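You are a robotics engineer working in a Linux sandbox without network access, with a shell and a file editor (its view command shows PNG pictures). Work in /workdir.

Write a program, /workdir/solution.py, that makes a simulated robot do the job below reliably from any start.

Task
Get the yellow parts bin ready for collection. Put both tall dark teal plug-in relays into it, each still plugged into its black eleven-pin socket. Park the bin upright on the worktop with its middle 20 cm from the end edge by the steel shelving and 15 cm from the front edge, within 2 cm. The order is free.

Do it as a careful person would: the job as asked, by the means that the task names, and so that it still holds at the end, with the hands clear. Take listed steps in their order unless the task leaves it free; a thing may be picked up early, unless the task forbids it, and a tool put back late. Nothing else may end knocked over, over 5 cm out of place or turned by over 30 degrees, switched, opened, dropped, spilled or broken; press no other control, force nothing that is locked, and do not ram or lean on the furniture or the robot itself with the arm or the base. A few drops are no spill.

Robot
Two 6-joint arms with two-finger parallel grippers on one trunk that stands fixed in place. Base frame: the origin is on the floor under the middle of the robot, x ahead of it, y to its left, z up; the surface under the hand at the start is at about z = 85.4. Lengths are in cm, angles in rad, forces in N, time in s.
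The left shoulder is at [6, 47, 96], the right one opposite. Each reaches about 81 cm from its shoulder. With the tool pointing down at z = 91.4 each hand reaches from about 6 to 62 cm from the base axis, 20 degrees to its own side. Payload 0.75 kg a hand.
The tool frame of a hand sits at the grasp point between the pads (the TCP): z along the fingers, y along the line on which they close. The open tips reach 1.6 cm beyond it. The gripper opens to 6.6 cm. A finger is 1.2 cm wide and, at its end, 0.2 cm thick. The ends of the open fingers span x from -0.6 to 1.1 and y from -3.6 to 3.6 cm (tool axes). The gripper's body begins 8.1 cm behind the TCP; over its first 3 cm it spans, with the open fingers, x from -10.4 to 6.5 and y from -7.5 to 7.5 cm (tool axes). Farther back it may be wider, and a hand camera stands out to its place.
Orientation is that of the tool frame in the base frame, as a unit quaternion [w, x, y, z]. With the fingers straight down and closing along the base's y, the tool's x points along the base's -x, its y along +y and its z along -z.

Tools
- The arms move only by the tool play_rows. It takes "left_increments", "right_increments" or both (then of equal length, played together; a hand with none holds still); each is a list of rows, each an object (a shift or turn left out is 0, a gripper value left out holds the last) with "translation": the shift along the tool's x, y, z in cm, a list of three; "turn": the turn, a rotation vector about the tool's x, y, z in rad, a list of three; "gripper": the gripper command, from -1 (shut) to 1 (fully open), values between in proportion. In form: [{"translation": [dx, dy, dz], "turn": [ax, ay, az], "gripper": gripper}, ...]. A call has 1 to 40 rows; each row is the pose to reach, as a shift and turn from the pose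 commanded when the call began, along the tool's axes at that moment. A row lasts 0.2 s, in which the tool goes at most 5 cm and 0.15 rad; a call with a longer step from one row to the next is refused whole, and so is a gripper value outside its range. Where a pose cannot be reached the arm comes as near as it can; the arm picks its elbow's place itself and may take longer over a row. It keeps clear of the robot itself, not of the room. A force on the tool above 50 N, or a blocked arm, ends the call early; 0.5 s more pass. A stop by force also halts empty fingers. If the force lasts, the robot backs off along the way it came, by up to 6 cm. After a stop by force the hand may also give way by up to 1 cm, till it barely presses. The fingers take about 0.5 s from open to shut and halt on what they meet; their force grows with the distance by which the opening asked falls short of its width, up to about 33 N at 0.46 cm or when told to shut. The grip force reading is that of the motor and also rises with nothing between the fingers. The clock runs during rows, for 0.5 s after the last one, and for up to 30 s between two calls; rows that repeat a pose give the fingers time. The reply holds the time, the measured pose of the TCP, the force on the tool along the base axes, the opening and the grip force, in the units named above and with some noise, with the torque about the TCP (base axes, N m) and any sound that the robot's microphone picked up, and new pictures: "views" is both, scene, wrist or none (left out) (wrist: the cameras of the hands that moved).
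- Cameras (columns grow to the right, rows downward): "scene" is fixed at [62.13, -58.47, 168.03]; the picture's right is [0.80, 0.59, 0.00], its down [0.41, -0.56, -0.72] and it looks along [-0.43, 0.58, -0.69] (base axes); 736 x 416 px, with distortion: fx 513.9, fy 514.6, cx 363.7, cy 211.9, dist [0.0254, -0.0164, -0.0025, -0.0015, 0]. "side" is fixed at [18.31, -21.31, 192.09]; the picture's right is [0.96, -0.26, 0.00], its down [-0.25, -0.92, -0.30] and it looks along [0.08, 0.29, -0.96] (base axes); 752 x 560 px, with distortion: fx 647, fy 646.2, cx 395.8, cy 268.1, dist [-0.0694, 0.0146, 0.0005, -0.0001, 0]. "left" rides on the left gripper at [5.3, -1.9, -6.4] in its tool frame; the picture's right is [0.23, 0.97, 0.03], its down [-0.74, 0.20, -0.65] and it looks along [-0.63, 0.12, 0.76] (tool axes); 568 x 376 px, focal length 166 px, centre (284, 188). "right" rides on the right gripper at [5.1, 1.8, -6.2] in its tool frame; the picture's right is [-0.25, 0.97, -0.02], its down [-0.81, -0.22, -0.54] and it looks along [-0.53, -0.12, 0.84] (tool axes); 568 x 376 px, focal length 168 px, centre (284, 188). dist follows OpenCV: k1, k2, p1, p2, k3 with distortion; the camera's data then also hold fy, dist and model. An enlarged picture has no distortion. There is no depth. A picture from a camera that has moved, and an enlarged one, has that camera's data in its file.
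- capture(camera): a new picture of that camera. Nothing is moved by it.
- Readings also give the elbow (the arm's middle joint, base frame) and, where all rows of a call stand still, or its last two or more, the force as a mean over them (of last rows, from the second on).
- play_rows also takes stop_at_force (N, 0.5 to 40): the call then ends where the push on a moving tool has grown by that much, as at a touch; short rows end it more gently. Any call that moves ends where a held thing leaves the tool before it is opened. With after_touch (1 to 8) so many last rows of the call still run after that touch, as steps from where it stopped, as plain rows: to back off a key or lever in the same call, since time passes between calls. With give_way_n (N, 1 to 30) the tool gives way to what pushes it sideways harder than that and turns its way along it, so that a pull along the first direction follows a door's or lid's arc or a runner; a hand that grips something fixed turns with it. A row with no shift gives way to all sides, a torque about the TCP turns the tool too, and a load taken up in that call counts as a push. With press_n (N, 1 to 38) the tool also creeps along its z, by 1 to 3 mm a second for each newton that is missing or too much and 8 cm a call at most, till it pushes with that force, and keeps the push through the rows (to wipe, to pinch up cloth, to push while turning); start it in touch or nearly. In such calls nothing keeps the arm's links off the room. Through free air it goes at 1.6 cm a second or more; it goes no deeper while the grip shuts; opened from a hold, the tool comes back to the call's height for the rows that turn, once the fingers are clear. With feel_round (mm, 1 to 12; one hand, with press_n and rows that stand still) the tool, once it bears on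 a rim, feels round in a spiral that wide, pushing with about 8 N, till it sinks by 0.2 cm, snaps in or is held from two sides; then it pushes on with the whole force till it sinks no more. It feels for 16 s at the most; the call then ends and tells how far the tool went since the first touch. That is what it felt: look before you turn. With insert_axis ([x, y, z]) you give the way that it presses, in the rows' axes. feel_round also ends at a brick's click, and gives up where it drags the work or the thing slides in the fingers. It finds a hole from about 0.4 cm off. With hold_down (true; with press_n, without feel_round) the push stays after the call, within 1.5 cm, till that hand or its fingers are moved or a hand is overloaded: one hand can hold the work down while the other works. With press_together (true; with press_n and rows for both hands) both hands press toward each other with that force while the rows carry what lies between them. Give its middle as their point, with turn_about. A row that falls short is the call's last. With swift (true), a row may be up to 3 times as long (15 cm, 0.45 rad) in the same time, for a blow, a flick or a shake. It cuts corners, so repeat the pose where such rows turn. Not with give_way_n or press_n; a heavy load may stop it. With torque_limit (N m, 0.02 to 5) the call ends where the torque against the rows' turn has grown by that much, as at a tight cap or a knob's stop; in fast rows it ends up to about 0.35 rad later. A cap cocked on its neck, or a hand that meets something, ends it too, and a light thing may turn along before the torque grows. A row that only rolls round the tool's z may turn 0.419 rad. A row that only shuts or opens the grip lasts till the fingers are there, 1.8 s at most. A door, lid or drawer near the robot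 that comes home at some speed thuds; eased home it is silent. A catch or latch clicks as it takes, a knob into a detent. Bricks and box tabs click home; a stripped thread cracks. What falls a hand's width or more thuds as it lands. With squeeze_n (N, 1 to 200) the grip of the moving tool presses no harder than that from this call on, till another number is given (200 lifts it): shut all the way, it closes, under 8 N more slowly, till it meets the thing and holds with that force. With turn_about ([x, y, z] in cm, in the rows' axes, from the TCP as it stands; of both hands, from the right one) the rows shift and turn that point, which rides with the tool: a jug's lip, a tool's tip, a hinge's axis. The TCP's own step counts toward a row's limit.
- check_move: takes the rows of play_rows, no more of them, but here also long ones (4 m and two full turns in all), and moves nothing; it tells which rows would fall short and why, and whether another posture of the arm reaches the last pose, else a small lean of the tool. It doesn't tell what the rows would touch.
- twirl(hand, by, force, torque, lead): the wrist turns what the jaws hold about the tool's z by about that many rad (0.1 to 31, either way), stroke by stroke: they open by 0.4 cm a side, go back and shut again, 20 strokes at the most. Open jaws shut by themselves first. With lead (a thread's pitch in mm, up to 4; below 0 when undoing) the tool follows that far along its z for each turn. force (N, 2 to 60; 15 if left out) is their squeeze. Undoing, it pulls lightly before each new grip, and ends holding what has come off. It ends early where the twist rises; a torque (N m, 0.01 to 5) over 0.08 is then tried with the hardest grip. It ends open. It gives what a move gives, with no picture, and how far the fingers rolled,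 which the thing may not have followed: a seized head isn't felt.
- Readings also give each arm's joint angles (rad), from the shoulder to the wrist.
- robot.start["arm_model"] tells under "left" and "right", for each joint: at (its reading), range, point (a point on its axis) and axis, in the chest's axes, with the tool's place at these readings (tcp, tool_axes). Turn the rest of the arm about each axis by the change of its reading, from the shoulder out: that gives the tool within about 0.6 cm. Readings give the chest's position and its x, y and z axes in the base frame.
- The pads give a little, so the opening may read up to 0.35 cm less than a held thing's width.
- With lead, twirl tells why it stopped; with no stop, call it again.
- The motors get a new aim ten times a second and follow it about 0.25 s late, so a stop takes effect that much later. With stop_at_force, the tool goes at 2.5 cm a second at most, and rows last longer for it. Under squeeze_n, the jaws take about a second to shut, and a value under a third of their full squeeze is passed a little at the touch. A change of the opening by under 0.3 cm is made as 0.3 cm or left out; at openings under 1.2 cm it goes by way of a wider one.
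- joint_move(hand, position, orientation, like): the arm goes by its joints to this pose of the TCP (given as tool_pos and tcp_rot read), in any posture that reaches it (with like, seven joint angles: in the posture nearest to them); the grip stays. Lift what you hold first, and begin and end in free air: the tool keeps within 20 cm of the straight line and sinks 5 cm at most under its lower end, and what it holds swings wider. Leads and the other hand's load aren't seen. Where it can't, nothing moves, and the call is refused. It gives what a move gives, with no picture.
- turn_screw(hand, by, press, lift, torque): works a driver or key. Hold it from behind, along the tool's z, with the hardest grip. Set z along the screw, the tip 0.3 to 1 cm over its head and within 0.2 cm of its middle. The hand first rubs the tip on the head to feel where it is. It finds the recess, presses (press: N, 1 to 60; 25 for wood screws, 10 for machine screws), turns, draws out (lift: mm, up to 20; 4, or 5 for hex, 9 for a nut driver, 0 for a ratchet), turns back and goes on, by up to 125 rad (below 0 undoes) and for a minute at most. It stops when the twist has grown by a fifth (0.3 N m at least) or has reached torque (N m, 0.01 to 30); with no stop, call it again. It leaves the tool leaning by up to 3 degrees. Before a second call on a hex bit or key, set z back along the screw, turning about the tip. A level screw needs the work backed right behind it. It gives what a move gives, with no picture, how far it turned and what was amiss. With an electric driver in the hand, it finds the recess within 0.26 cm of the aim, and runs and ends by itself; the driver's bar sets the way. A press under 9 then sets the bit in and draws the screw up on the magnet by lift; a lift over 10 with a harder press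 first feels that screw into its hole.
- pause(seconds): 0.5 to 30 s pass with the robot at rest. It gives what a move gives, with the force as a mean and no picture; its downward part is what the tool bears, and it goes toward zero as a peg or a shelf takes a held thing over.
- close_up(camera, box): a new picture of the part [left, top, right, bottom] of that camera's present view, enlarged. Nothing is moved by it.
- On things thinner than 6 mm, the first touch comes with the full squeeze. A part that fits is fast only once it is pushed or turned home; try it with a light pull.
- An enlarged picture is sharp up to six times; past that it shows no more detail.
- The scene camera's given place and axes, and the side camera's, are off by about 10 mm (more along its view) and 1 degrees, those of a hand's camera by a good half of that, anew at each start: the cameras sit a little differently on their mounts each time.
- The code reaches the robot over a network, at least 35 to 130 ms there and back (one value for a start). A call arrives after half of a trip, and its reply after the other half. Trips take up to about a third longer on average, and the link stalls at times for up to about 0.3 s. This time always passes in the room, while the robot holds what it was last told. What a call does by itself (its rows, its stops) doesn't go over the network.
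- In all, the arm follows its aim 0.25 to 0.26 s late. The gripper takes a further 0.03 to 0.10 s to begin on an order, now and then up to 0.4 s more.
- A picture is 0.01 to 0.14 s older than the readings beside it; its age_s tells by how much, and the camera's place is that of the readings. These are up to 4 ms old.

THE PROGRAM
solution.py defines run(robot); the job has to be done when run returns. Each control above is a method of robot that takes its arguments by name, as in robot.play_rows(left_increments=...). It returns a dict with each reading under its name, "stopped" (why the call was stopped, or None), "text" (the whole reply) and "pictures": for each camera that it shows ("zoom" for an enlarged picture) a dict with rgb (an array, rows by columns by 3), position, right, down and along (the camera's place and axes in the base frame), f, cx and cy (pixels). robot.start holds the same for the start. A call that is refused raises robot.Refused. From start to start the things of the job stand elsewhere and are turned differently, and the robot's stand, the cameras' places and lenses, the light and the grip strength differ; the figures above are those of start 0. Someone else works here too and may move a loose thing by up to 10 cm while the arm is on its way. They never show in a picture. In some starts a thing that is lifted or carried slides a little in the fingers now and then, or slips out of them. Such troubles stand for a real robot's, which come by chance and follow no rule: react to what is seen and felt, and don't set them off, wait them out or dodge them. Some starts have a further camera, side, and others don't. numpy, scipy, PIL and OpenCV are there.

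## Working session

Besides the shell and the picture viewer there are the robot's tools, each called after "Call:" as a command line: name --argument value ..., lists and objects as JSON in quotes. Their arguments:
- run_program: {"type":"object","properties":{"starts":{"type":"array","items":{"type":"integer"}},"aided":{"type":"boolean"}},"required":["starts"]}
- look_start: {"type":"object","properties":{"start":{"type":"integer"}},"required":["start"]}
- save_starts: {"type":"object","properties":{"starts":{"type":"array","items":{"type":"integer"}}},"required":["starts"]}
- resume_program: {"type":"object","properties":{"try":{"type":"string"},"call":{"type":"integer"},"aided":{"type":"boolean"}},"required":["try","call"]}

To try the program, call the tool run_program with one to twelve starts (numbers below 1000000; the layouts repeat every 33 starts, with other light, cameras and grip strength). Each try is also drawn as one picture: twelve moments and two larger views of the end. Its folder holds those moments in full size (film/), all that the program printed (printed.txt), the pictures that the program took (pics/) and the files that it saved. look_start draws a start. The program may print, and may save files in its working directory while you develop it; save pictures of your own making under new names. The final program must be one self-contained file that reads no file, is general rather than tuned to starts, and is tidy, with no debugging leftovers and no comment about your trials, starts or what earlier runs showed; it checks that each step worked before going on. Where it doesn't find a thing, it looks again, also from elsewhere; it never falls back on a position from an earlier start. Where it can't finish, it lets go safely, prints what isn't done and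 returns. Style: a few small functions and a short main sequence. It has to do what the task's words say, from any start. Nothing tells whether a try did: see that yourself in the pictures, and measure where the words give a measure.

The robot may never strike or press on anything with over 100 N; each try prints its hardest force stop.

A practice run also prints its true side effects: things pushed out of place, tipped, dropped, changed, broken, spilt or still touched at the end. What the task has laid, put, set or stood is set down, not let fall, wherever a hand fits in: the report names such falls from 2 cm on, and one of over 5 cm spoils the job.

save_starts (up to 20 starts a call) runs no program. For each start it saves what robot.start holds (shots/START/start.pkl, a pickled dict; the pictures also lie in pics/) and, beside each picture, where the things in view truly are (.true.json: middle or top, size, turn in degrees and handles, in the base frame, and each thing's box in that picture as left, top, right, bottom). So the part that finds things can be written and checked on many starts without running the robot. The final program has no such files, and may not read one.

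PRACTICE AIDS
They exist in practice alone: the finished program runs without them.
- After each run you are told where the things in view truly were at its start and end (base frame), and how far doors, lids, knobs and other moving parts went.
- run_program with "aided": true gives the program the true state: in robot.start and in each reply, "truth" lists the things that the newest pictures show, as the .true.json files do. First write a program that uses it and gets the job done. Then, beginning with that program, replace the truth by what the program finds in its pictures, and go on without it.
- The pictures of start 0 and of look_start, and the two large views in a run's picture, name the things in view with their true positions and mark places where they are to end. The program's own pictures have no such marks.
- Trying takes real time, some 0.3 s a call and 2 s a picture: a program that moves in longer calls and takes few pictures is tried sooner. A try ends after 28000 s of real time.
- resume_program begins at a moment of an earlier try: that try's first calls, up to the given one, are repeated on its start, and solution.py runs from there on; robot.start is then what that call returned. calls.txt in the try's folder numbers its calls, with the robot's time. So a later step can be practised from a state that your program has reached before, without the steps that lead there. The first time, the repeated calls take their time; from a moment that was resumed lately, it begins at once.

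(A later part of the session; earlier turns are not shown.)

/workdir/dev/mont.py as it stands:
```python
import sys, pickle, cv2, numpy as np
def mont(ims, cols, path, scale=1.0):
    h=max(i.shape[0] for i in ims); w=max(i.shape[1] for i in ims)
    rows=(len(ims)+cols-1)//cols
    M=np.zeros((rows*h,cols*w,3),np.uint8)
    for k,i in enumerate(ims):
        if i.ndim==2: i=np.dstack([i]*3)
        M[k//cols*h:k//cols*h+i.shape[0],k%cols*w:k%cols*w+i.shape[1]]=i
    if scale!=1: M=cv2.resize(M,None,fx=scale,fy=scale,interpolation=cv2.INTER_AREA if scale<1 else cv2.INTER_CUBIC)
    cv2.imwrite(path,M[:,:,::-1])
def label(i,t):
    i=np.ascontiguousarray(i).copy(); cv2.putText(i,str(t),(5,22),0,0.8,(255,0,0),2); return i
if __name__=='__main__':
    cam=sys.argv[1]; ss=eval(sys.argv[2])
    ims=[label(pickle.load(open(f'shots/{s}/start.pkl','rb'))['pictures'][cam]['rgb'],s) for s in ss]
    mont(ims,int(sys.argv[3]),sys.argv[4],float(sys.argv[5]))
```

View /workdir/dev/a.png

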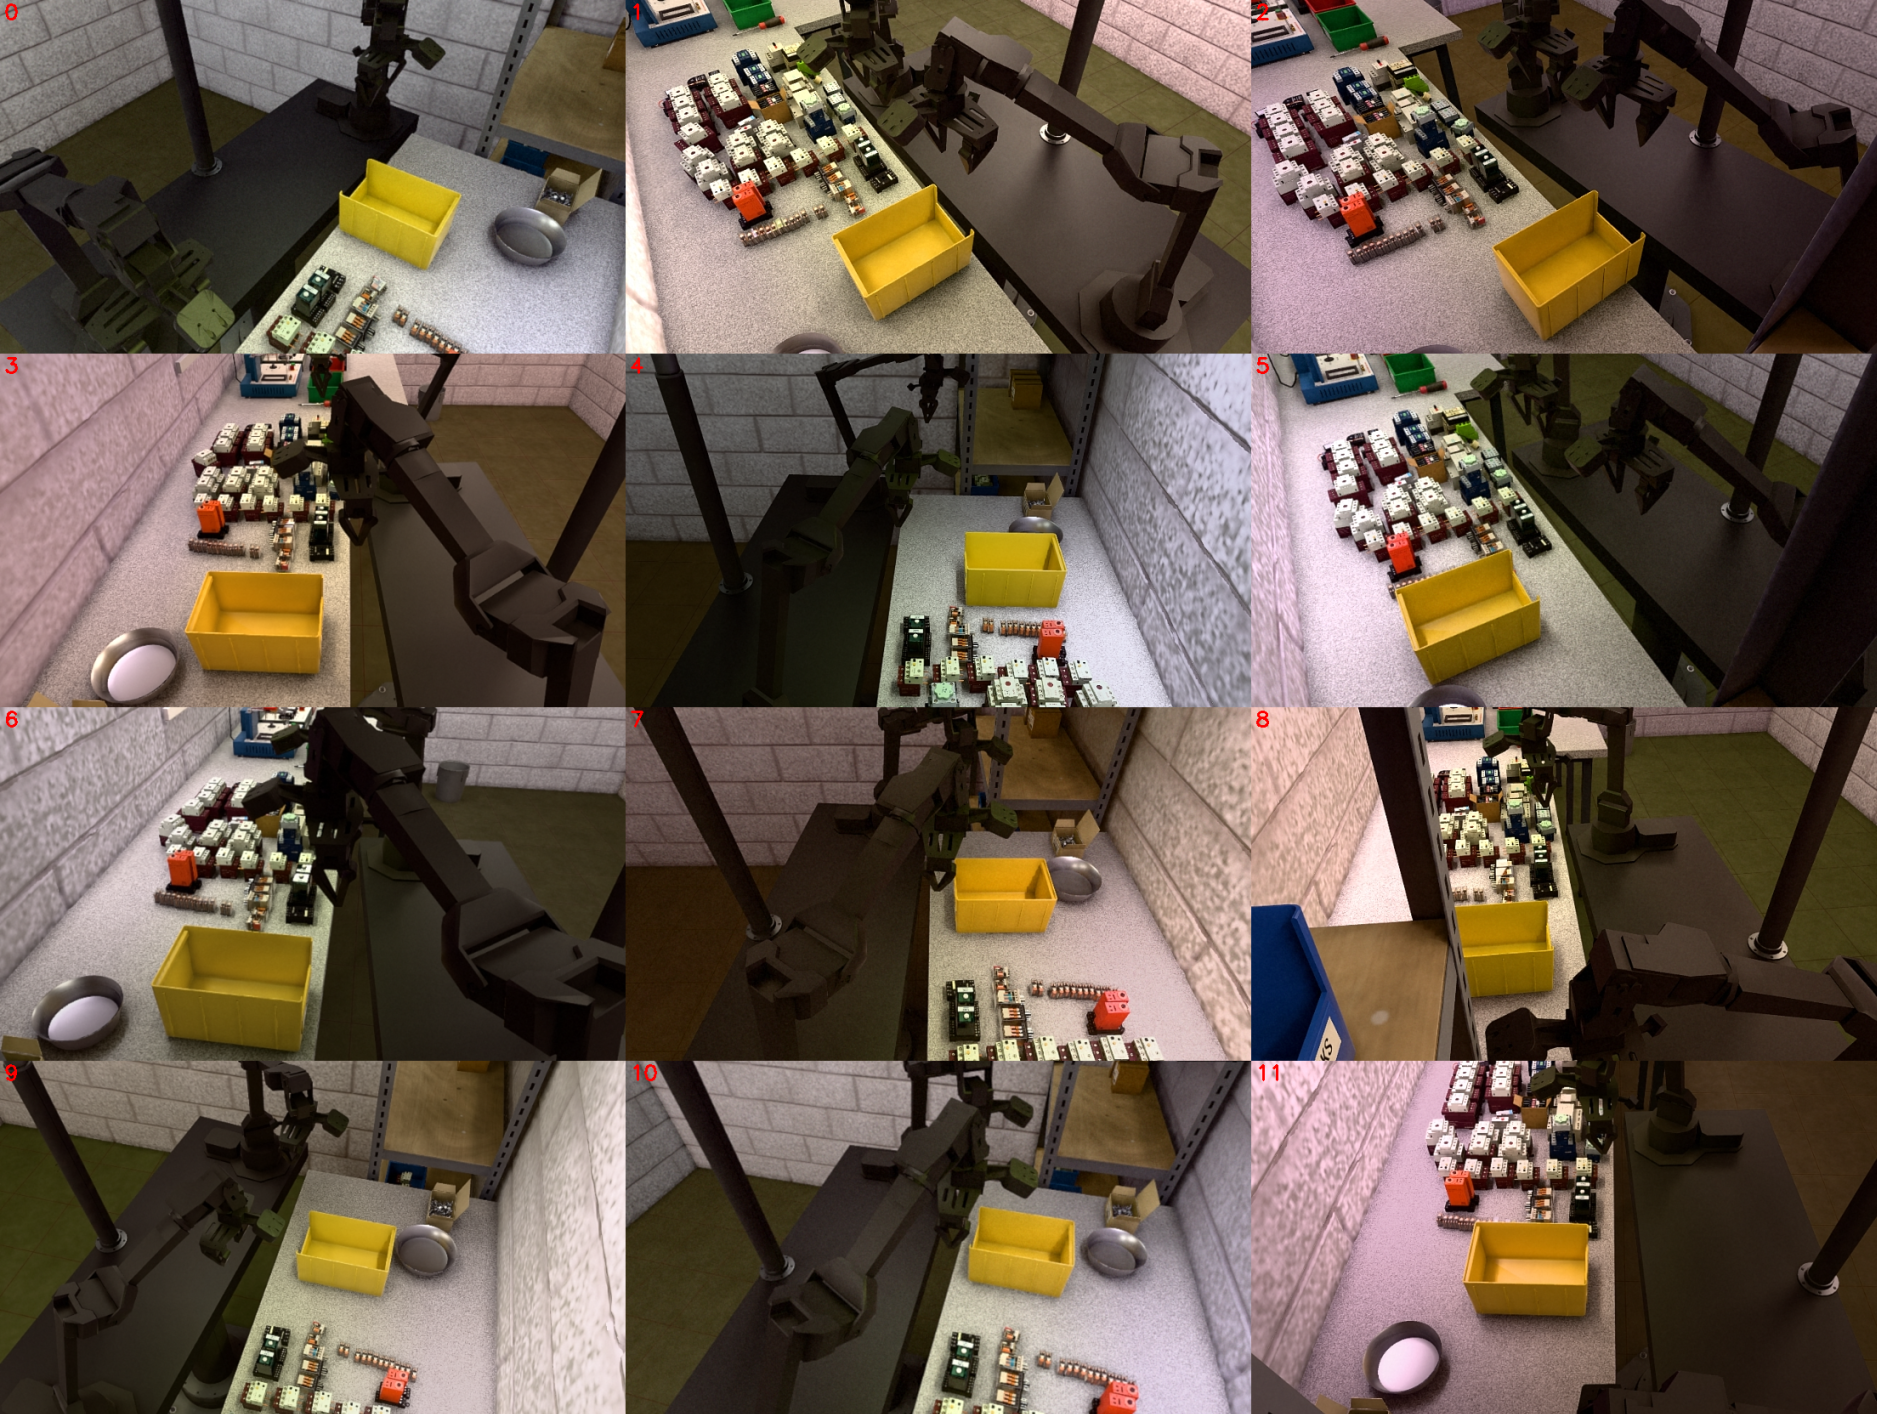

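View /workdir/dev/b.png

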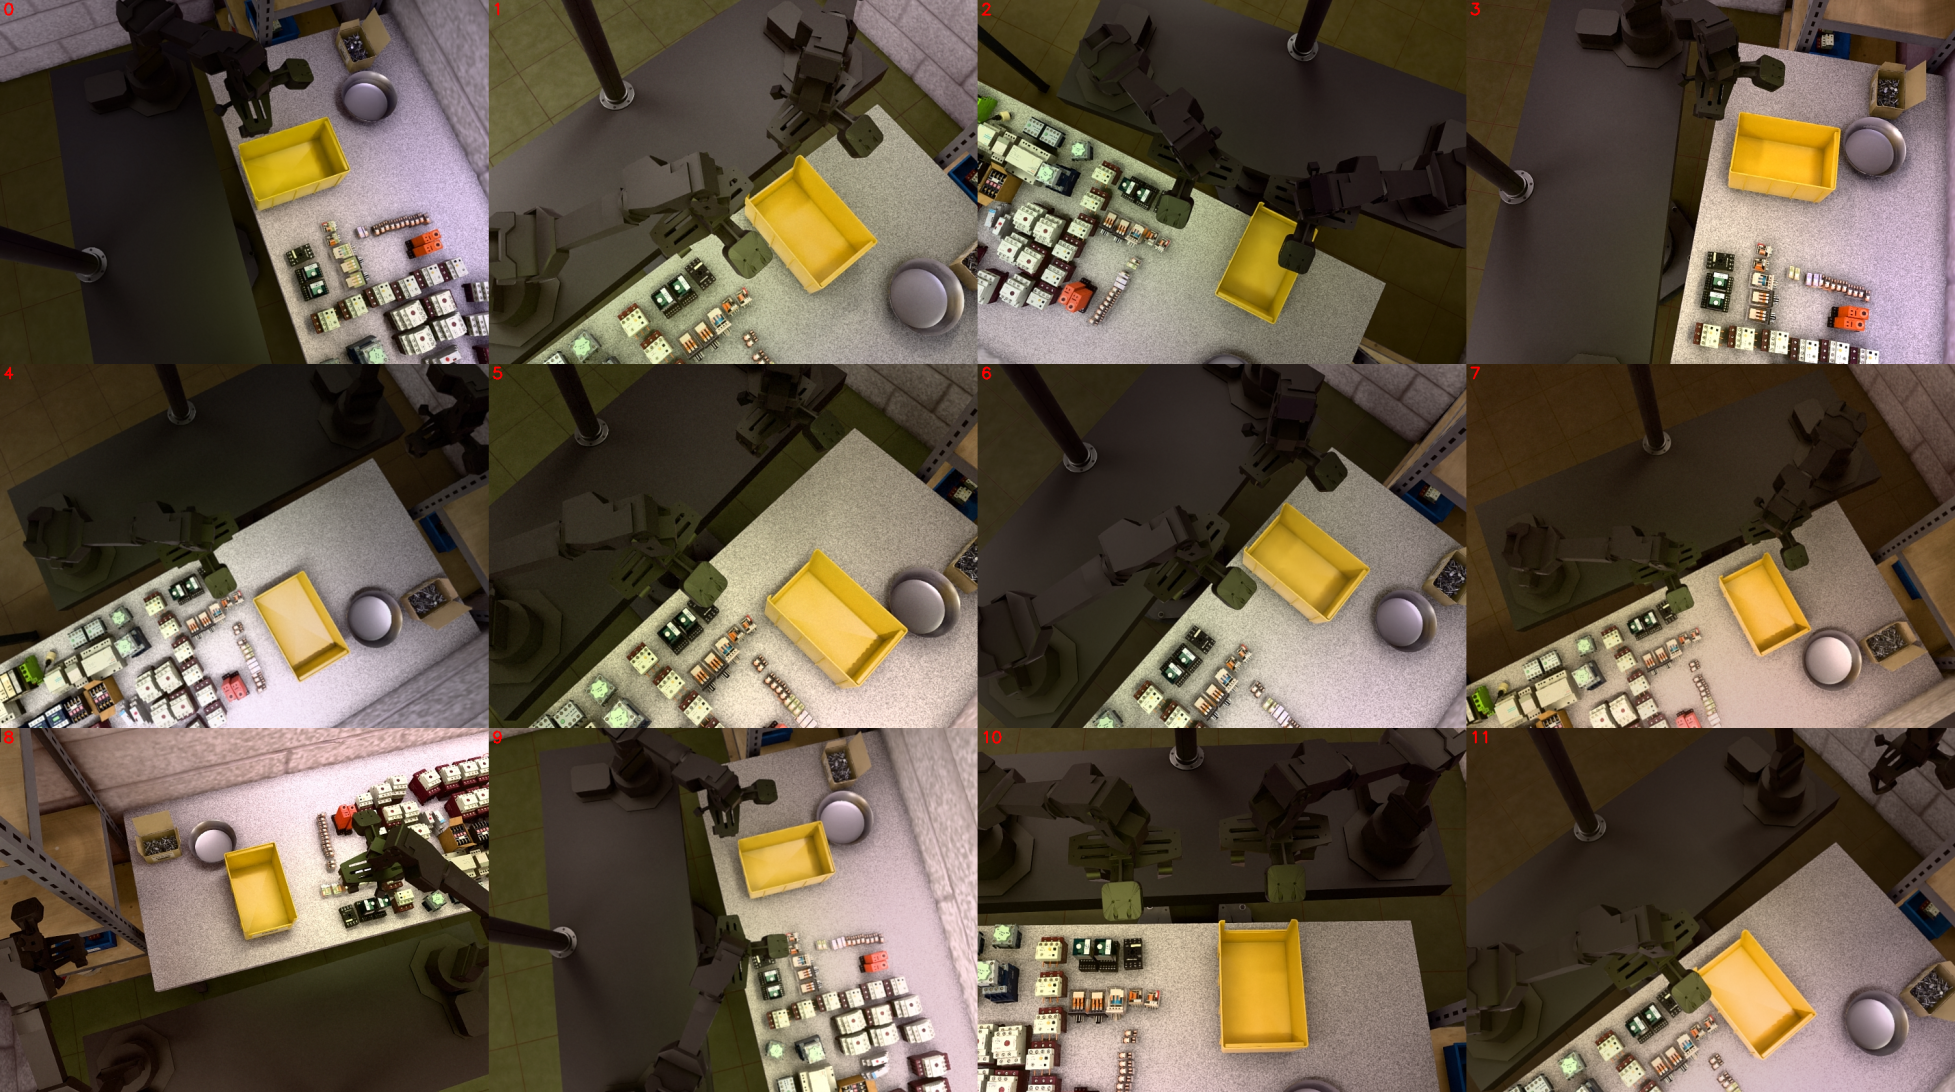

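View /workdir/dev/c.png

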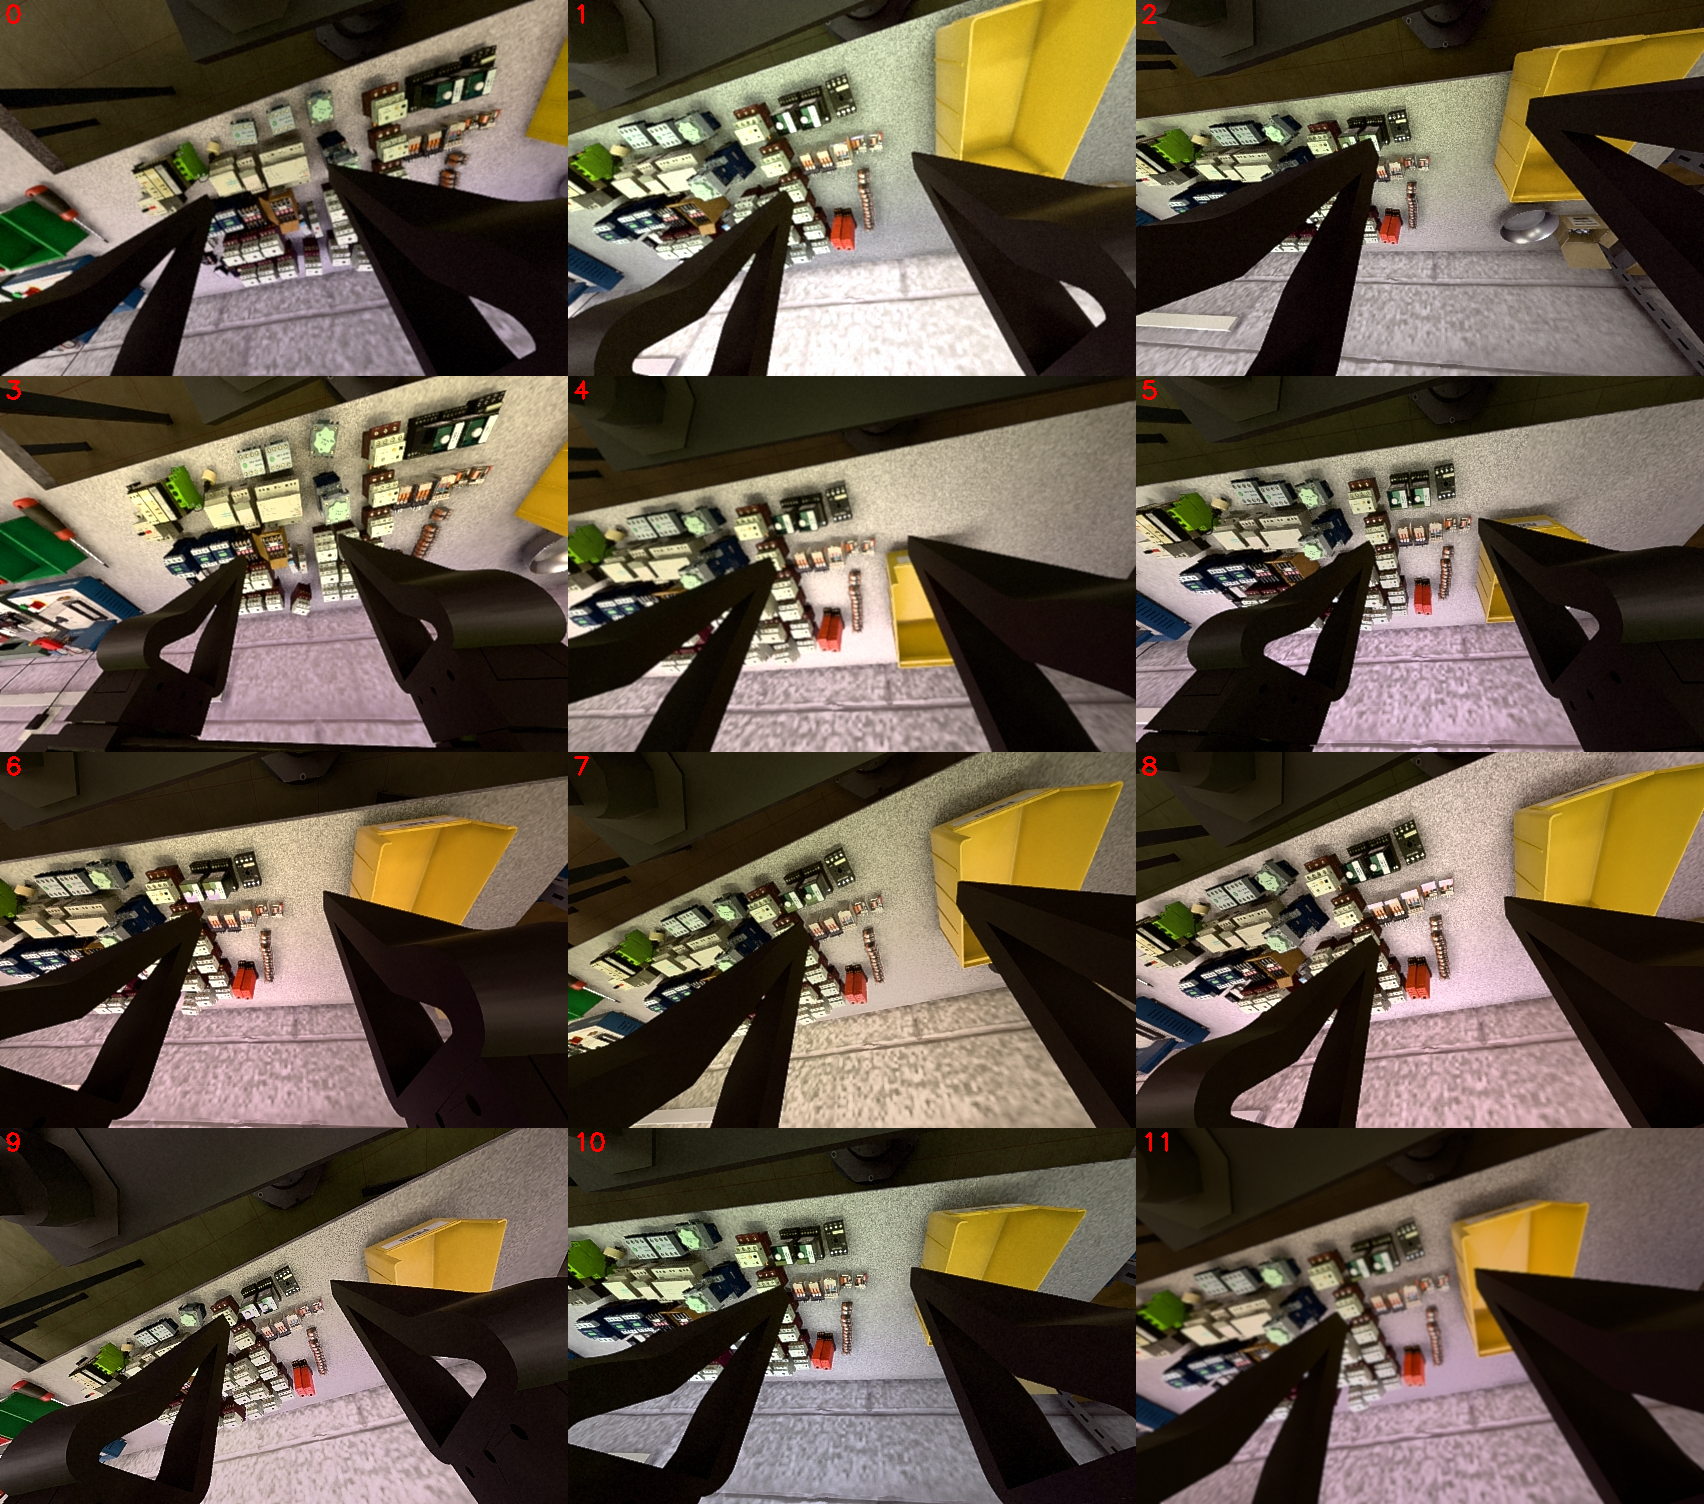

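```bash
cd /workdir && cat > solution.py <<'E'
import numpy as np, pickle, cv2
from scipy.spatial.transform import Rotation as Rot

def proj(p, X):
    d=np.asarray(X,float)-p['position']
    x,y,z=d@p['right'],d@p['down'],d@p['along']
    return np.array([p['cx']+p['f']*x/z,p['cy']+p['f']*y/z])
def rot(q): return Rot.from_quat([q[1],q[2],q[3],q[0]])
DOWN=Rot.from_matrix(np.diag([-1.,1,-1]))
class Arm:
    def __init__(s,robot,side):
        s.r=robot;s.side=side;s.p=np.array(robot.start[side+'_tool_pos']);s.R=rot(robot.start[side+'_tcp_rot'])
    def go(s,p,R,step=3,**kw):
        d=s.R.inv().apply(np.array(p)-s.p); w=(s.R.inv()*R).as_rotvec()
        n=int(max(np.linalg.norm(d)/step,np.linalg.norm(w)/0.13))+1
        rows=[{'translation':list(d*k/n),'turn':list(w*k/n)} for k in range(1,n+1)]
        rows+=rows[-1:]*2
        r=s.r.play_rows(**{s.side+'_increments':rows},**kw)
        s.p=np.array(p,float);s.R=R
        print('cmd',p,'err',np.round(np.array(r[s.side+'_tool_pos'])-p,2),np.round(np.degrees((rot(r[s.side+'_tcp_rot'])*R.inv()).as_rotvec()),2))
        print(r['text'])
        return r
def run(robot):
    log=[]
    T=robot.start['truth']
    socks=[t for t in T if t['name']=='eleven-pin relay socket']
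    c=np.mean([t['centre'] for t in socks],0)
    b=[t for t in T if t['name']=='parts bin'][0]
    R=Arm(robot,'right');L=Arm(robot,'left')
    for cam in('scene','side'):
        p=robot.start['pictures'][cam]
        u,v=proj(p,c+[0,1,3])
        r=robot.close_up(camera=cam,box=[int(u-60),int(v-45),int(u+60),int(v+45)]);log.append(r)
        print(r['text'],list(r),{k:(v if k!='rgb' else v.shape) for k,v in r['pictures']['zoom'].items()})
        u,v=proj(p,b['centre'])
        r=robot.close_up(camera=cam,box=[int(u-110),int(v-80),int(u+110),int(v+80)]);log.append(r)
    for h in (28,18,13):
        r=R.go(c+[0,0,h],DOWN,views='wrist');log.append(r)
        p=r['pictures']['right']
        u,v=proj(p,c+[0,0,5])
        r=robot.close_up(camera='right',box=[int(u-90),max(0,int(v-60)),int(u+90),int(v+60)]);log.append(r)
        print({k:(v if k!='rgb' else v.shape) for k,v in r['pictures']['zoom'].items()})
    for cam in('scene','side'):
        log.append(robot.capture(camera=cam))
    log.append(robot.capture(camera='left'))
    print(log[-1]['text'],list(log[-1]))
    print(robot.check_move(right_increments=[{'translation':[-20,40,0]}]))
    pickle.dump(log,open('log.pkl','wb'))
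E
```

```text
(no output)
```

Call:
run_program --starts '[0]' --aided true

```text
start 0: the program ran to its end; ended at 7 s after 14 calls; force stops 0; side effects: none; picture: runs/003_start0/film.png
truly, at the start (base frame, cm): eleven-pin relay socket middle [32.4, -17.2, 86.6], turned -87.0 degrees; parts bin middle [35.7, 9.4, 91.7], turned -87.0 degrees; eleven-pin relay socket middle [32.6, -21.4, 86.6], turned -87.0 degrees; sorting worktop top [55.4, -26.0, 85.4], turned -87.0 degrees; 0.1-30 s delay dial middle [39.5, -37.9, 98.0], turned to 0.0 degrees (shut -135.0, open 135.0); timer release catch middle [37.4, -38.2, 94.6], turned to -0.0 degrees (shut 0.0, open 16.0); pneumatic timer middle [39.5, -37.9, 95.1], turned -82.0 degrees; 10-180 s delay dial middle [30.5, -39.7, 90.7], turned to -0.0 degrees (shut -135.0, open 135.0); label flap middle [38.4, -55.8, 91.4], turned to -0.0 degrees (shut 0.0, open 100.0); auxiliary contact block middle [30.8, -46.8, 87.3], turned -86.0 degrees; pneumatic timer middle [30.5, -39.7, 87.9], turned -89.0 degrees; auxiliary contact block middle [31.3, -54.3, 87.3], turned -96.0 degrees; safety transformer middle [40.0, -48.1, 88.5], turned -88.0 degrees; timer release catch middle [28.4, -39.7, 87.3], turned to -0.0 degrees (shut 0.0, open 16.0); contact block catch middle [28.8, -46.9, 86.2], turned to -0.0 degrees (shut 0.0, open 16.0); control relay middle [39.4, -38.0, 89.1], turned -82.0 degrees
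truly, at the end (base frame, cm): eleven-pin relay socket middle [32.4, -17.2, 86.6], turned -87.0 degrees; parts bin middle [35.7, 9.4, 91.7], turned -87.0 degrees; eleven-pin relay socket middle [32.6, -21.4, 86.6], turned -87.0 degrees; sorting worktop top [55.4, -26.0, 85.4], turned -87.0 degrees; relay test button middle [32.5, -17.7, 93.7], slid to -0.0 (shut 0.0, open 0.2); relay test button middle [32.6, -21.9, 93.7], slid to -0.0 (shut 0.0, open 0.2); teal plug-in relay middle [32.6, -21.4, 90.0], turned -87.0 degrees; teal plug-in relay middle [32.4, -17.2, 90.0], turned -87.0 degrees; overload stop button middle [32.9, -27.1, 92.1], slid to -0.0 (shut 0.0, open 0.2); overload reset button middle [33.0, -28.1, 92.0], slid to -0.0 (shut 0.0, open 0.2); overload relay middle [32.8, -28.7, 88.7], turned -86.0 degrees; relay armature middle [40.5, -18.3, 87.0], slid to -0.0 (shut 0.0, open 0.2); eight-pin relay socket middle [31.7, -12.3, 86.6], turned -83.0 degrees; relay armature middle [40.5, -22.1, 87.0], slid to -0.0 (shut 0.0, open 0.2); relay armature middle [39.7, -14.7, 87.0], slid to -0.0 (shut 0.0, open 0.2); overload relay middle [40.0, -27.5, 88.7], turned -84.0 degrees
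truly, parts that move: 0.1-30 s delay dial turns from -135 (shut) to 135 (open) degrees: 0 at the start, 0 to 0 on the way, 0 at the end; timer release catch turns from 0 (shut) to 16 (open) degrees: -0 at the start, -0 to -0 on the way, -0 at the end; 10-180 s delay dial turns from -135 (shut) to 135 (open) degrees: -0 at the start, -0 to -0 on the way, -0 at the end; label flap turns from 0 (shut) to 100 (open) degrees: -0 at the start, -0 to -0 on the way, -0 at the end; timer release catch turns from 0 (shut) to 16 (open) degrees: -0 at the start, -0 to -0 on the way, -0 at the end; contact block catch turns from 0 (shut) to 16 (open) degrees: -0 at the start, -0 to -0 on the way, -0 at the end; relay test button slides from 0 (shut) to 2 (open) mm: -0 at the start, -0 to -0 on the way, -0 at the end; timer release catch turns from 0 (shut) to 16 (open) degrees: -0 at the start, -0 to -0 on the way, -0 at the end
the last pose from here)', 'truth': [{'name': 'eleven-pin relay socket', 'centre': [32.4, -17.2, 86.6], 'size': [3.7, 6.2, 2.4], 'yaw': -87.0, 'tilt': 0, 'foot_top_z': [85.4, 87.8]}, {'name': 'parts bin', 'centre': [35.7, 9.4, 91.7], 'size': [15.0, 23.5, 12.5], 'yaw': -87.0, 'tilt': 0, 'foot_top_z': [85.4, 97.9], 'handles': [[24.3, 8.7, 91.9]]}, {'name': 'eleven-pin relay socket', 'centre': [32.6, -21.4, 86.6], 'size': [3.7, 6.2, 2.4], 'yaw': -87.0, 'tilt': 0, 'foot_top_z': [85.4, 87.8]}, {'name': 'sorting worktop', 'top': [55.4, -26.0, 85.4], 'size': [149.0, 58.0], 'yaw': -87.0}, {'name': 'relay test button', 'centre': [32.5, -17.7, 93.7], 'handles': [[32.5, -17.7, 93.9]], 'moves': 'slides', 'axis': [0.0, 0.0, -1.0], 'now': -0.0, 'shut_open': [0.0, 0.2]}, {'name': 'relay test button', 'centre': [32.6, -21.9, 93.7], 'handles': [[32.6, -21.9, 93.9]], 'moves':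 'slides', 'axis': [0.0, 0.0, -1.0], 'now': -0.0, 'shut_open': [0.0, 0.2]}, {'name': 'teal plug-in relay', 'centre': [32.6, -21.4, 90.0], 'size': [3.5, 3.5, 7.0], 'yaw': -87.0, 'tilt': 0, 'foot_top_z': [86.5, 93.5]}, {'name': 'teal plug-in relay', 'centre': [32.4, -17.2, 90.0], 'size': [3.5, 3.5, 7.0], 'yaw': -87.0, 'tilt': 0, 'foot_top_z': [86.5, 93.5]}, {'name': 'overload stop button', 'centre': [32.9, -27.1, 92.1], 'handles': [[32.9, -27.1, 92.4]], 'moves': 'slides', 'axis': [0.0, 0.0, -1.0], 'now': -0.0, 'shut_open': [0.0, 0.2]}, {'name': 'overload reset button', 'centre': [33.0, -28.1, 92.0], 'handles': [[33.0, -28.1, 92.3]], 'moves': 'slides', 'axis': [0.0, 0.0, -1.0], 'now': -0.0, 'shut_open': [0.0, 0.2]}, {'name': 'overload stop button', 'centre': [40.1, -25.9, 92.1], 'handles': [[40.1, -25.9, 92.4]], 'moves': 'slides', 'axis': [0.0, 0.0, -1.0], 'now': -0.0, 'shut_open': [0.0, 0.2]}, {'name': 'overload relay', 'centre': [32.8, -28.7, 88.7], 'size': [4.5, 6.3, 6.6], 'yaw': -86.0, 'tilt': 0, 'foot_top_z': [85.4, 92.0]}, {'name': 'relay armature', 'centre': [40.5, -18.3, 87.0], 'moves': 'slides', 'axis': [1.0, 0.09, 0.0], 'now': -0.0, 'shut_open': [0.0, 0.2]}, {'name': 'eight-pin relay socket', 'centre': [31.7, -12.3, 86.6], 'size': [3.7, 6.2, 2.4], 'yaw': -83.0, 'tilt': 0, 'foot_top_z': [85.4, 87.8]}, {'name': 'relay armature', 'centre': [40.5, -22.1, 87.0], 'moves': 'slides', 'axis': [1.0, 0.05, 0.0], 'now': -0.0, 'shut_open': [0.0, 0.2]}, {'name': 'relay armature', 'centre': [39.7, -14.7, 87.0], 'moves': 'slides', 'axis': [1.0, 0.05, 0.0], 'now': -0.0, 'shut_open': [0.0, 0.2]}], 'pictures': {}}
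```

```bash
cd /workdir && ls -R runs/003_start0 && cut -c1-600 runs/003_start0/printed.txt | head -120; cat runs/003_start0/calls.txt | cut -c1-200
```

```text
runs/003_start0:
calls.txt
film
film.png
log.pkl
pics
printed.txt
solution.py

runs/003_start0/film:
00_0s.png
01_0s.png
02_5s.png
03_5s.png
04_5s.png
05_5s.png
06_7s.png
07_7s.png
08_7s.png
09_7s.png
10_7s.png
11_7s.png

runs/003_start0/pics:
000_left.json
000_left.png
000_right.json
000_right.png
000_scene.json
000_scene.png
000_side.json
000_side.png
001_zoom.json
001_zoom.png
002_zoom.json
002_zoom.png
003_zoom.json
003_zoom.png
004_zoom.json
004_zoom.png
005_right.json
005_right.png
006_zoom.json
006_zoom.png
007_right.json
007_right.png
009_zoom.json
009_zoom.png
010_right.json
010_right.png
011_zoom.json
011_zoom.png
012_scene.json
012_scene.png
013_side.json
013_side.png
014_left.json
014_left.png
4.63 times; it has an f, cx and cy of its own ['stopped', 'text', '4.63 times; it has an f, cx and cy of its own', 'truth', 'pictures'] {'position': array([ 62.13, -58.47, 168.03]), 'right': array([0.8045, 0.5939, 0.    ]), 'down': array([ 0.4113, -0.5571, -0.7215]), 'along': array([-0.4285,  0.5804, -0.6925]), 'f': 2377.6, 'cx': 370.9, 'cy': -370.0, 'age_s': 0.033, 'rgb': (416, 736, 3)}
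6.10 times; it has an f, cx and cy of its own ['stopped', 'text', '6.10 times; it has an f, cx and cy of its own', 'truth', 'pictures'] {'position': array([ 18.31, -21.31, 192.09]), 'right': array([ 0.9644, -0.2643,  0.    ]), 'down': array([-0.2525, -0.9213, -0.2956]), 'along': array([ 0.0781,  0.2851, -0.9553]), 'f': 3949.3, 'cx': -136.2, 'cy': -672.8, 'age_s': 0.044, 'rgb': (561, 752, 3)}
cmd [ 32.5 -19.3 114.6] err [-0.02 -0.12 -0.12] [-0.46 -0.23  0.23]
time_s: 3.2
left_tool_pos: [25.79, 13.4, 118.65]
left_tcp_rot: [-0.004, 0.001, 1.0, 0.005]
left_contact_force: [-2.1, 5.1, -5.8]
left_mean force: [-2.48, 4.89, -6.12]
left_torque: [-0.36, -0.1, -0.04]
left_finger_gap: 6.6
left_grip_force: 0.2
left_joint angles: [1.038, 0.255, 0.0, 0.789, 0.002, 2.112, 1.037]
left_elbow: [12.8, 35.5, 123.5]
right_tool_pos: [32.48, -19.42, 114.48]
right_tcp_rot: [0.002, -0.002, 1.0, -0.004]
right_contact_force: [-11.5, -12.6, -13.7]
right_mean force: [-10.97, -12.01, -12.77]
right_torque: [0.18, -0.18, 0.03]
right_finger_gap: 6.6
right_grip_force: 0.1
right_joint angles: [0.81, 0.131, 0.0, 1.119, -0.007, 1.895, 0.805]
right_elbow: [12.8, -39.9, 125.01]
right joints allow a turn about the tool's z of: [2.094, -3.84]
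chest position: [-0.02, 0.01, 95.99]
chest axes: [[1.0, 0.0, 0.0], [0.0, 1.0, 0.0], [0.0, 0.0, 1.0]]
{'position': array([ 27.42, -17.48, 120.48]), 'right': array([0.2503, 0.9681, 0.0111]), 'down': array([ 0.8098, -0.2156,  0.5456]), 'along': array([ 0.5306, -0.1275, -0.838 ]), 'f': 527.7, 'cx': 302.8, 'cy': 407.3, 'age_s': 0.023, 'rgb': (376, 568, 3)}
cmd [ 32.5 -19.3 104.6] err [ 0.2   0.25 -1.06] [-1.6   0.8   0.46]
time_s: 5.1
left_tool_pos: [25.79, 13.4, 118.65]
left_tcp_rot: [-0.004, 0.001, 1.0, 0.005]
left_contact_force: [-3.1, 5.1, -6.7]
left_mean force: [-2.74, 5.36, -6.2]
left_torque: [-0.3, -0.13, -0.07]
left_finger_gap: 6.6
left_grip_force: 0.0
left_joint angles: [1.038, 0.255, 0.0, 0.789, 0.002, 2.112, 1.037]
left_elbow: [12.8, 35.5, 123.5]
right_tool_pos: [32.7, -19.05, 103.54]
right_tcp_rot: [-0.007, -0.004, 1.0, -0.014]
right_contact_force: [11.9, 13.0, 5.8]
right_mean force: [12.31, 13.8, 5.16]
right_torque: [-0.32, 0.26, 0.0]
right_finger_gap: 6.6
right_grip_force: 0.0
right_joint angles: [0.812, 0.113, 0.0, 1.511, -0.009, 1.546, 0.805]
right_elbow: [12.4, -40.21, 125.1]
right joints allow a turn about the tool's z of: [2.094, -3.84]
chest position: [-0.02, 0.01, 95.99]
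chest axes: [[1.0, 0.0, 0.0], [0.0, 1.0, 0.0], [0.0, 0.0, 1.0]]
{'position': array([ 27.78, -17.  , 109.59]), 'right': array([ 0.2457,  0.9693, -0.0136]), 'down': array([ 0.8205, -0.2004,  0.5355]), 'along': array([ 0.5162, -0.1428, -0.8445]), 'f': 527.7, 'cx': 309.1, 'cy': 344.7, 'age_s': 0.048, 'rgb': (376, 568, 3)}
cmd [ 32.5 -19.3  99.6] err [ 0.03  0.12 -0.54] [-0.8   0.11  0.46]
time_s: 6.5
left_tool_pos: [25.79, 13.4, 118.65]
left_tcp_rot: [-0.004, 0.001, 1.0, 0.005]
left_contact_force: [-2.4, 5.3, -6.3]
left_mean force: [-2.54, 5.19, -6.57]
left_torque: [-0.32, -0.09, -0.05]
left_finger_gap: 6.6
left_grip_force: 0.1
left_joint angles: [1.038, 0.255, 0.0, 0.789, 0.002, 2.112, 1.037]
left_elbow: [12.8, 35.5, 123.5]
right_tool_pos: [32.53, -19.18, 99.06]
right_tcp_rot: [-0.001, -0.004, 1.0, -0.007]
right_contact_force: [6.3, 7.4, 4.5]
right_mean force: [6.46, 7.9, 4.55]
right_torque: [-0.3, 0.2, 0.04]
right_finger_gap: 6.6
right_grip_force: 0.1
right_joint angles: [0.813, 0.113, 0.0, 1.662, -0.009, 1.379, 0.806]
right_elbow: [12.4, -40.21, 125.1]
right joints allow a turn about the tool's z of: [2.094, -3.84]
chest position: [-0.02, 0.01, 95.99]
chest axes: [[1.0, 0.0, 0.0], [0.0, 1.0, 0.0], [0.0, 0.0, 1.0]]
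{'position': array([ 27.52, -17.23, 105.08]), 'right': array([0.2456, 0.9694, 0.0025]), 'down': array([ 0.8141, -0.2078,  0.5423]), 'along': array([ 0.5263, -0.1311, -0.8402]), 'f': 527.7, 'cx': 315.3, 'cy': 294.5, 'age_s': 0.041, 'rgb': (376, 568, 3)}
taken ['stopped', 'text', 'taken', 'truth', 'pictures']
{'stopped': None, 'text': 'right hand would fall short: row 1 (row 1: the arm is stretched; short by 26.8 cm and 0.0 rad; no clear posture reaches the last pose from here)', 'right hand would fall short': 'row 1 (row 1: the arm is stretched; short by 26.8 cm and 0.0 rad; no clear posture reaches the last pose from here)', 'truth': [{'name': 'eleven-pin relay socket', 'centre': [32.4, -17.2, 86.6], 'size': [3.7, 6.2, 2.4], 'yaw': -87.0, 'tilt': 0, 'foot_top_z': [85.4, 87.8]}, {'name': 'parts bin', 'centre': [35.7, 9.4, 91.7], 'size': [15.0, 23.5, 12.5], 'yaw': -87.0, 'tilt': 0, 'foot_top_z': [8
1 0.1 s close_up
2 0.1 s close_up
3 0.2 s close_up
4 0.3 s close_up
5 3.2 s play_rows
6 3.3 s close_up
7 5.1 s play_rows
8 5.1 s close_up
9 6.5 s play_rows
10 6.5 s close_up
11 6.6 s capture
12 6.7 s capture
13 6.7 s capture
14 6.8 s check_move
```

View /workdir/runs/003_start0/film.png

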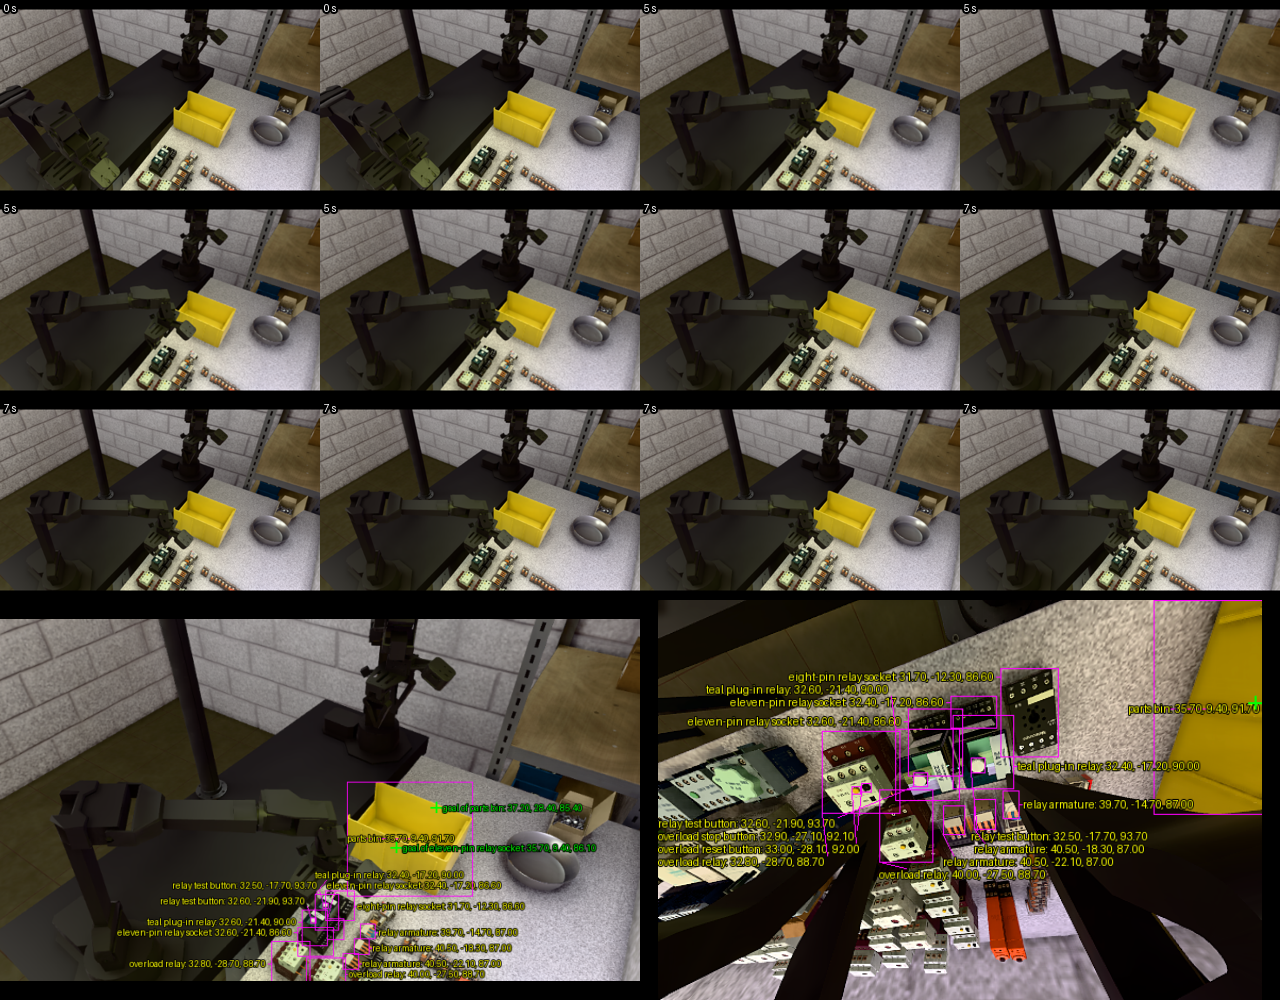

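```bash
cd /workdir && cat > dev/m.py <<'E'
import sys,cv2,glob,os
sys.path.insert(0,'dev')
from mont import *
out,cols,scale=sys.argv[1],int(sys.argv[2]),float(sys.argv[3])
ims=[label(cv2.imread(f)[:,:,::-1],os.path.basename(f)[:-4]) for f in sys.argv[4:]]
mont(ims,cols,out,scale)
E
P=runs/003_start0/pics; python3 dev/m.py dev/a.png 2 1 $P/00[1-4]_zoom.png; python3 dev/m.py dev/b.png 2 1.3 $P/00[5-9]*.png $P/01[01]*.png
```

```text
(no output)
```

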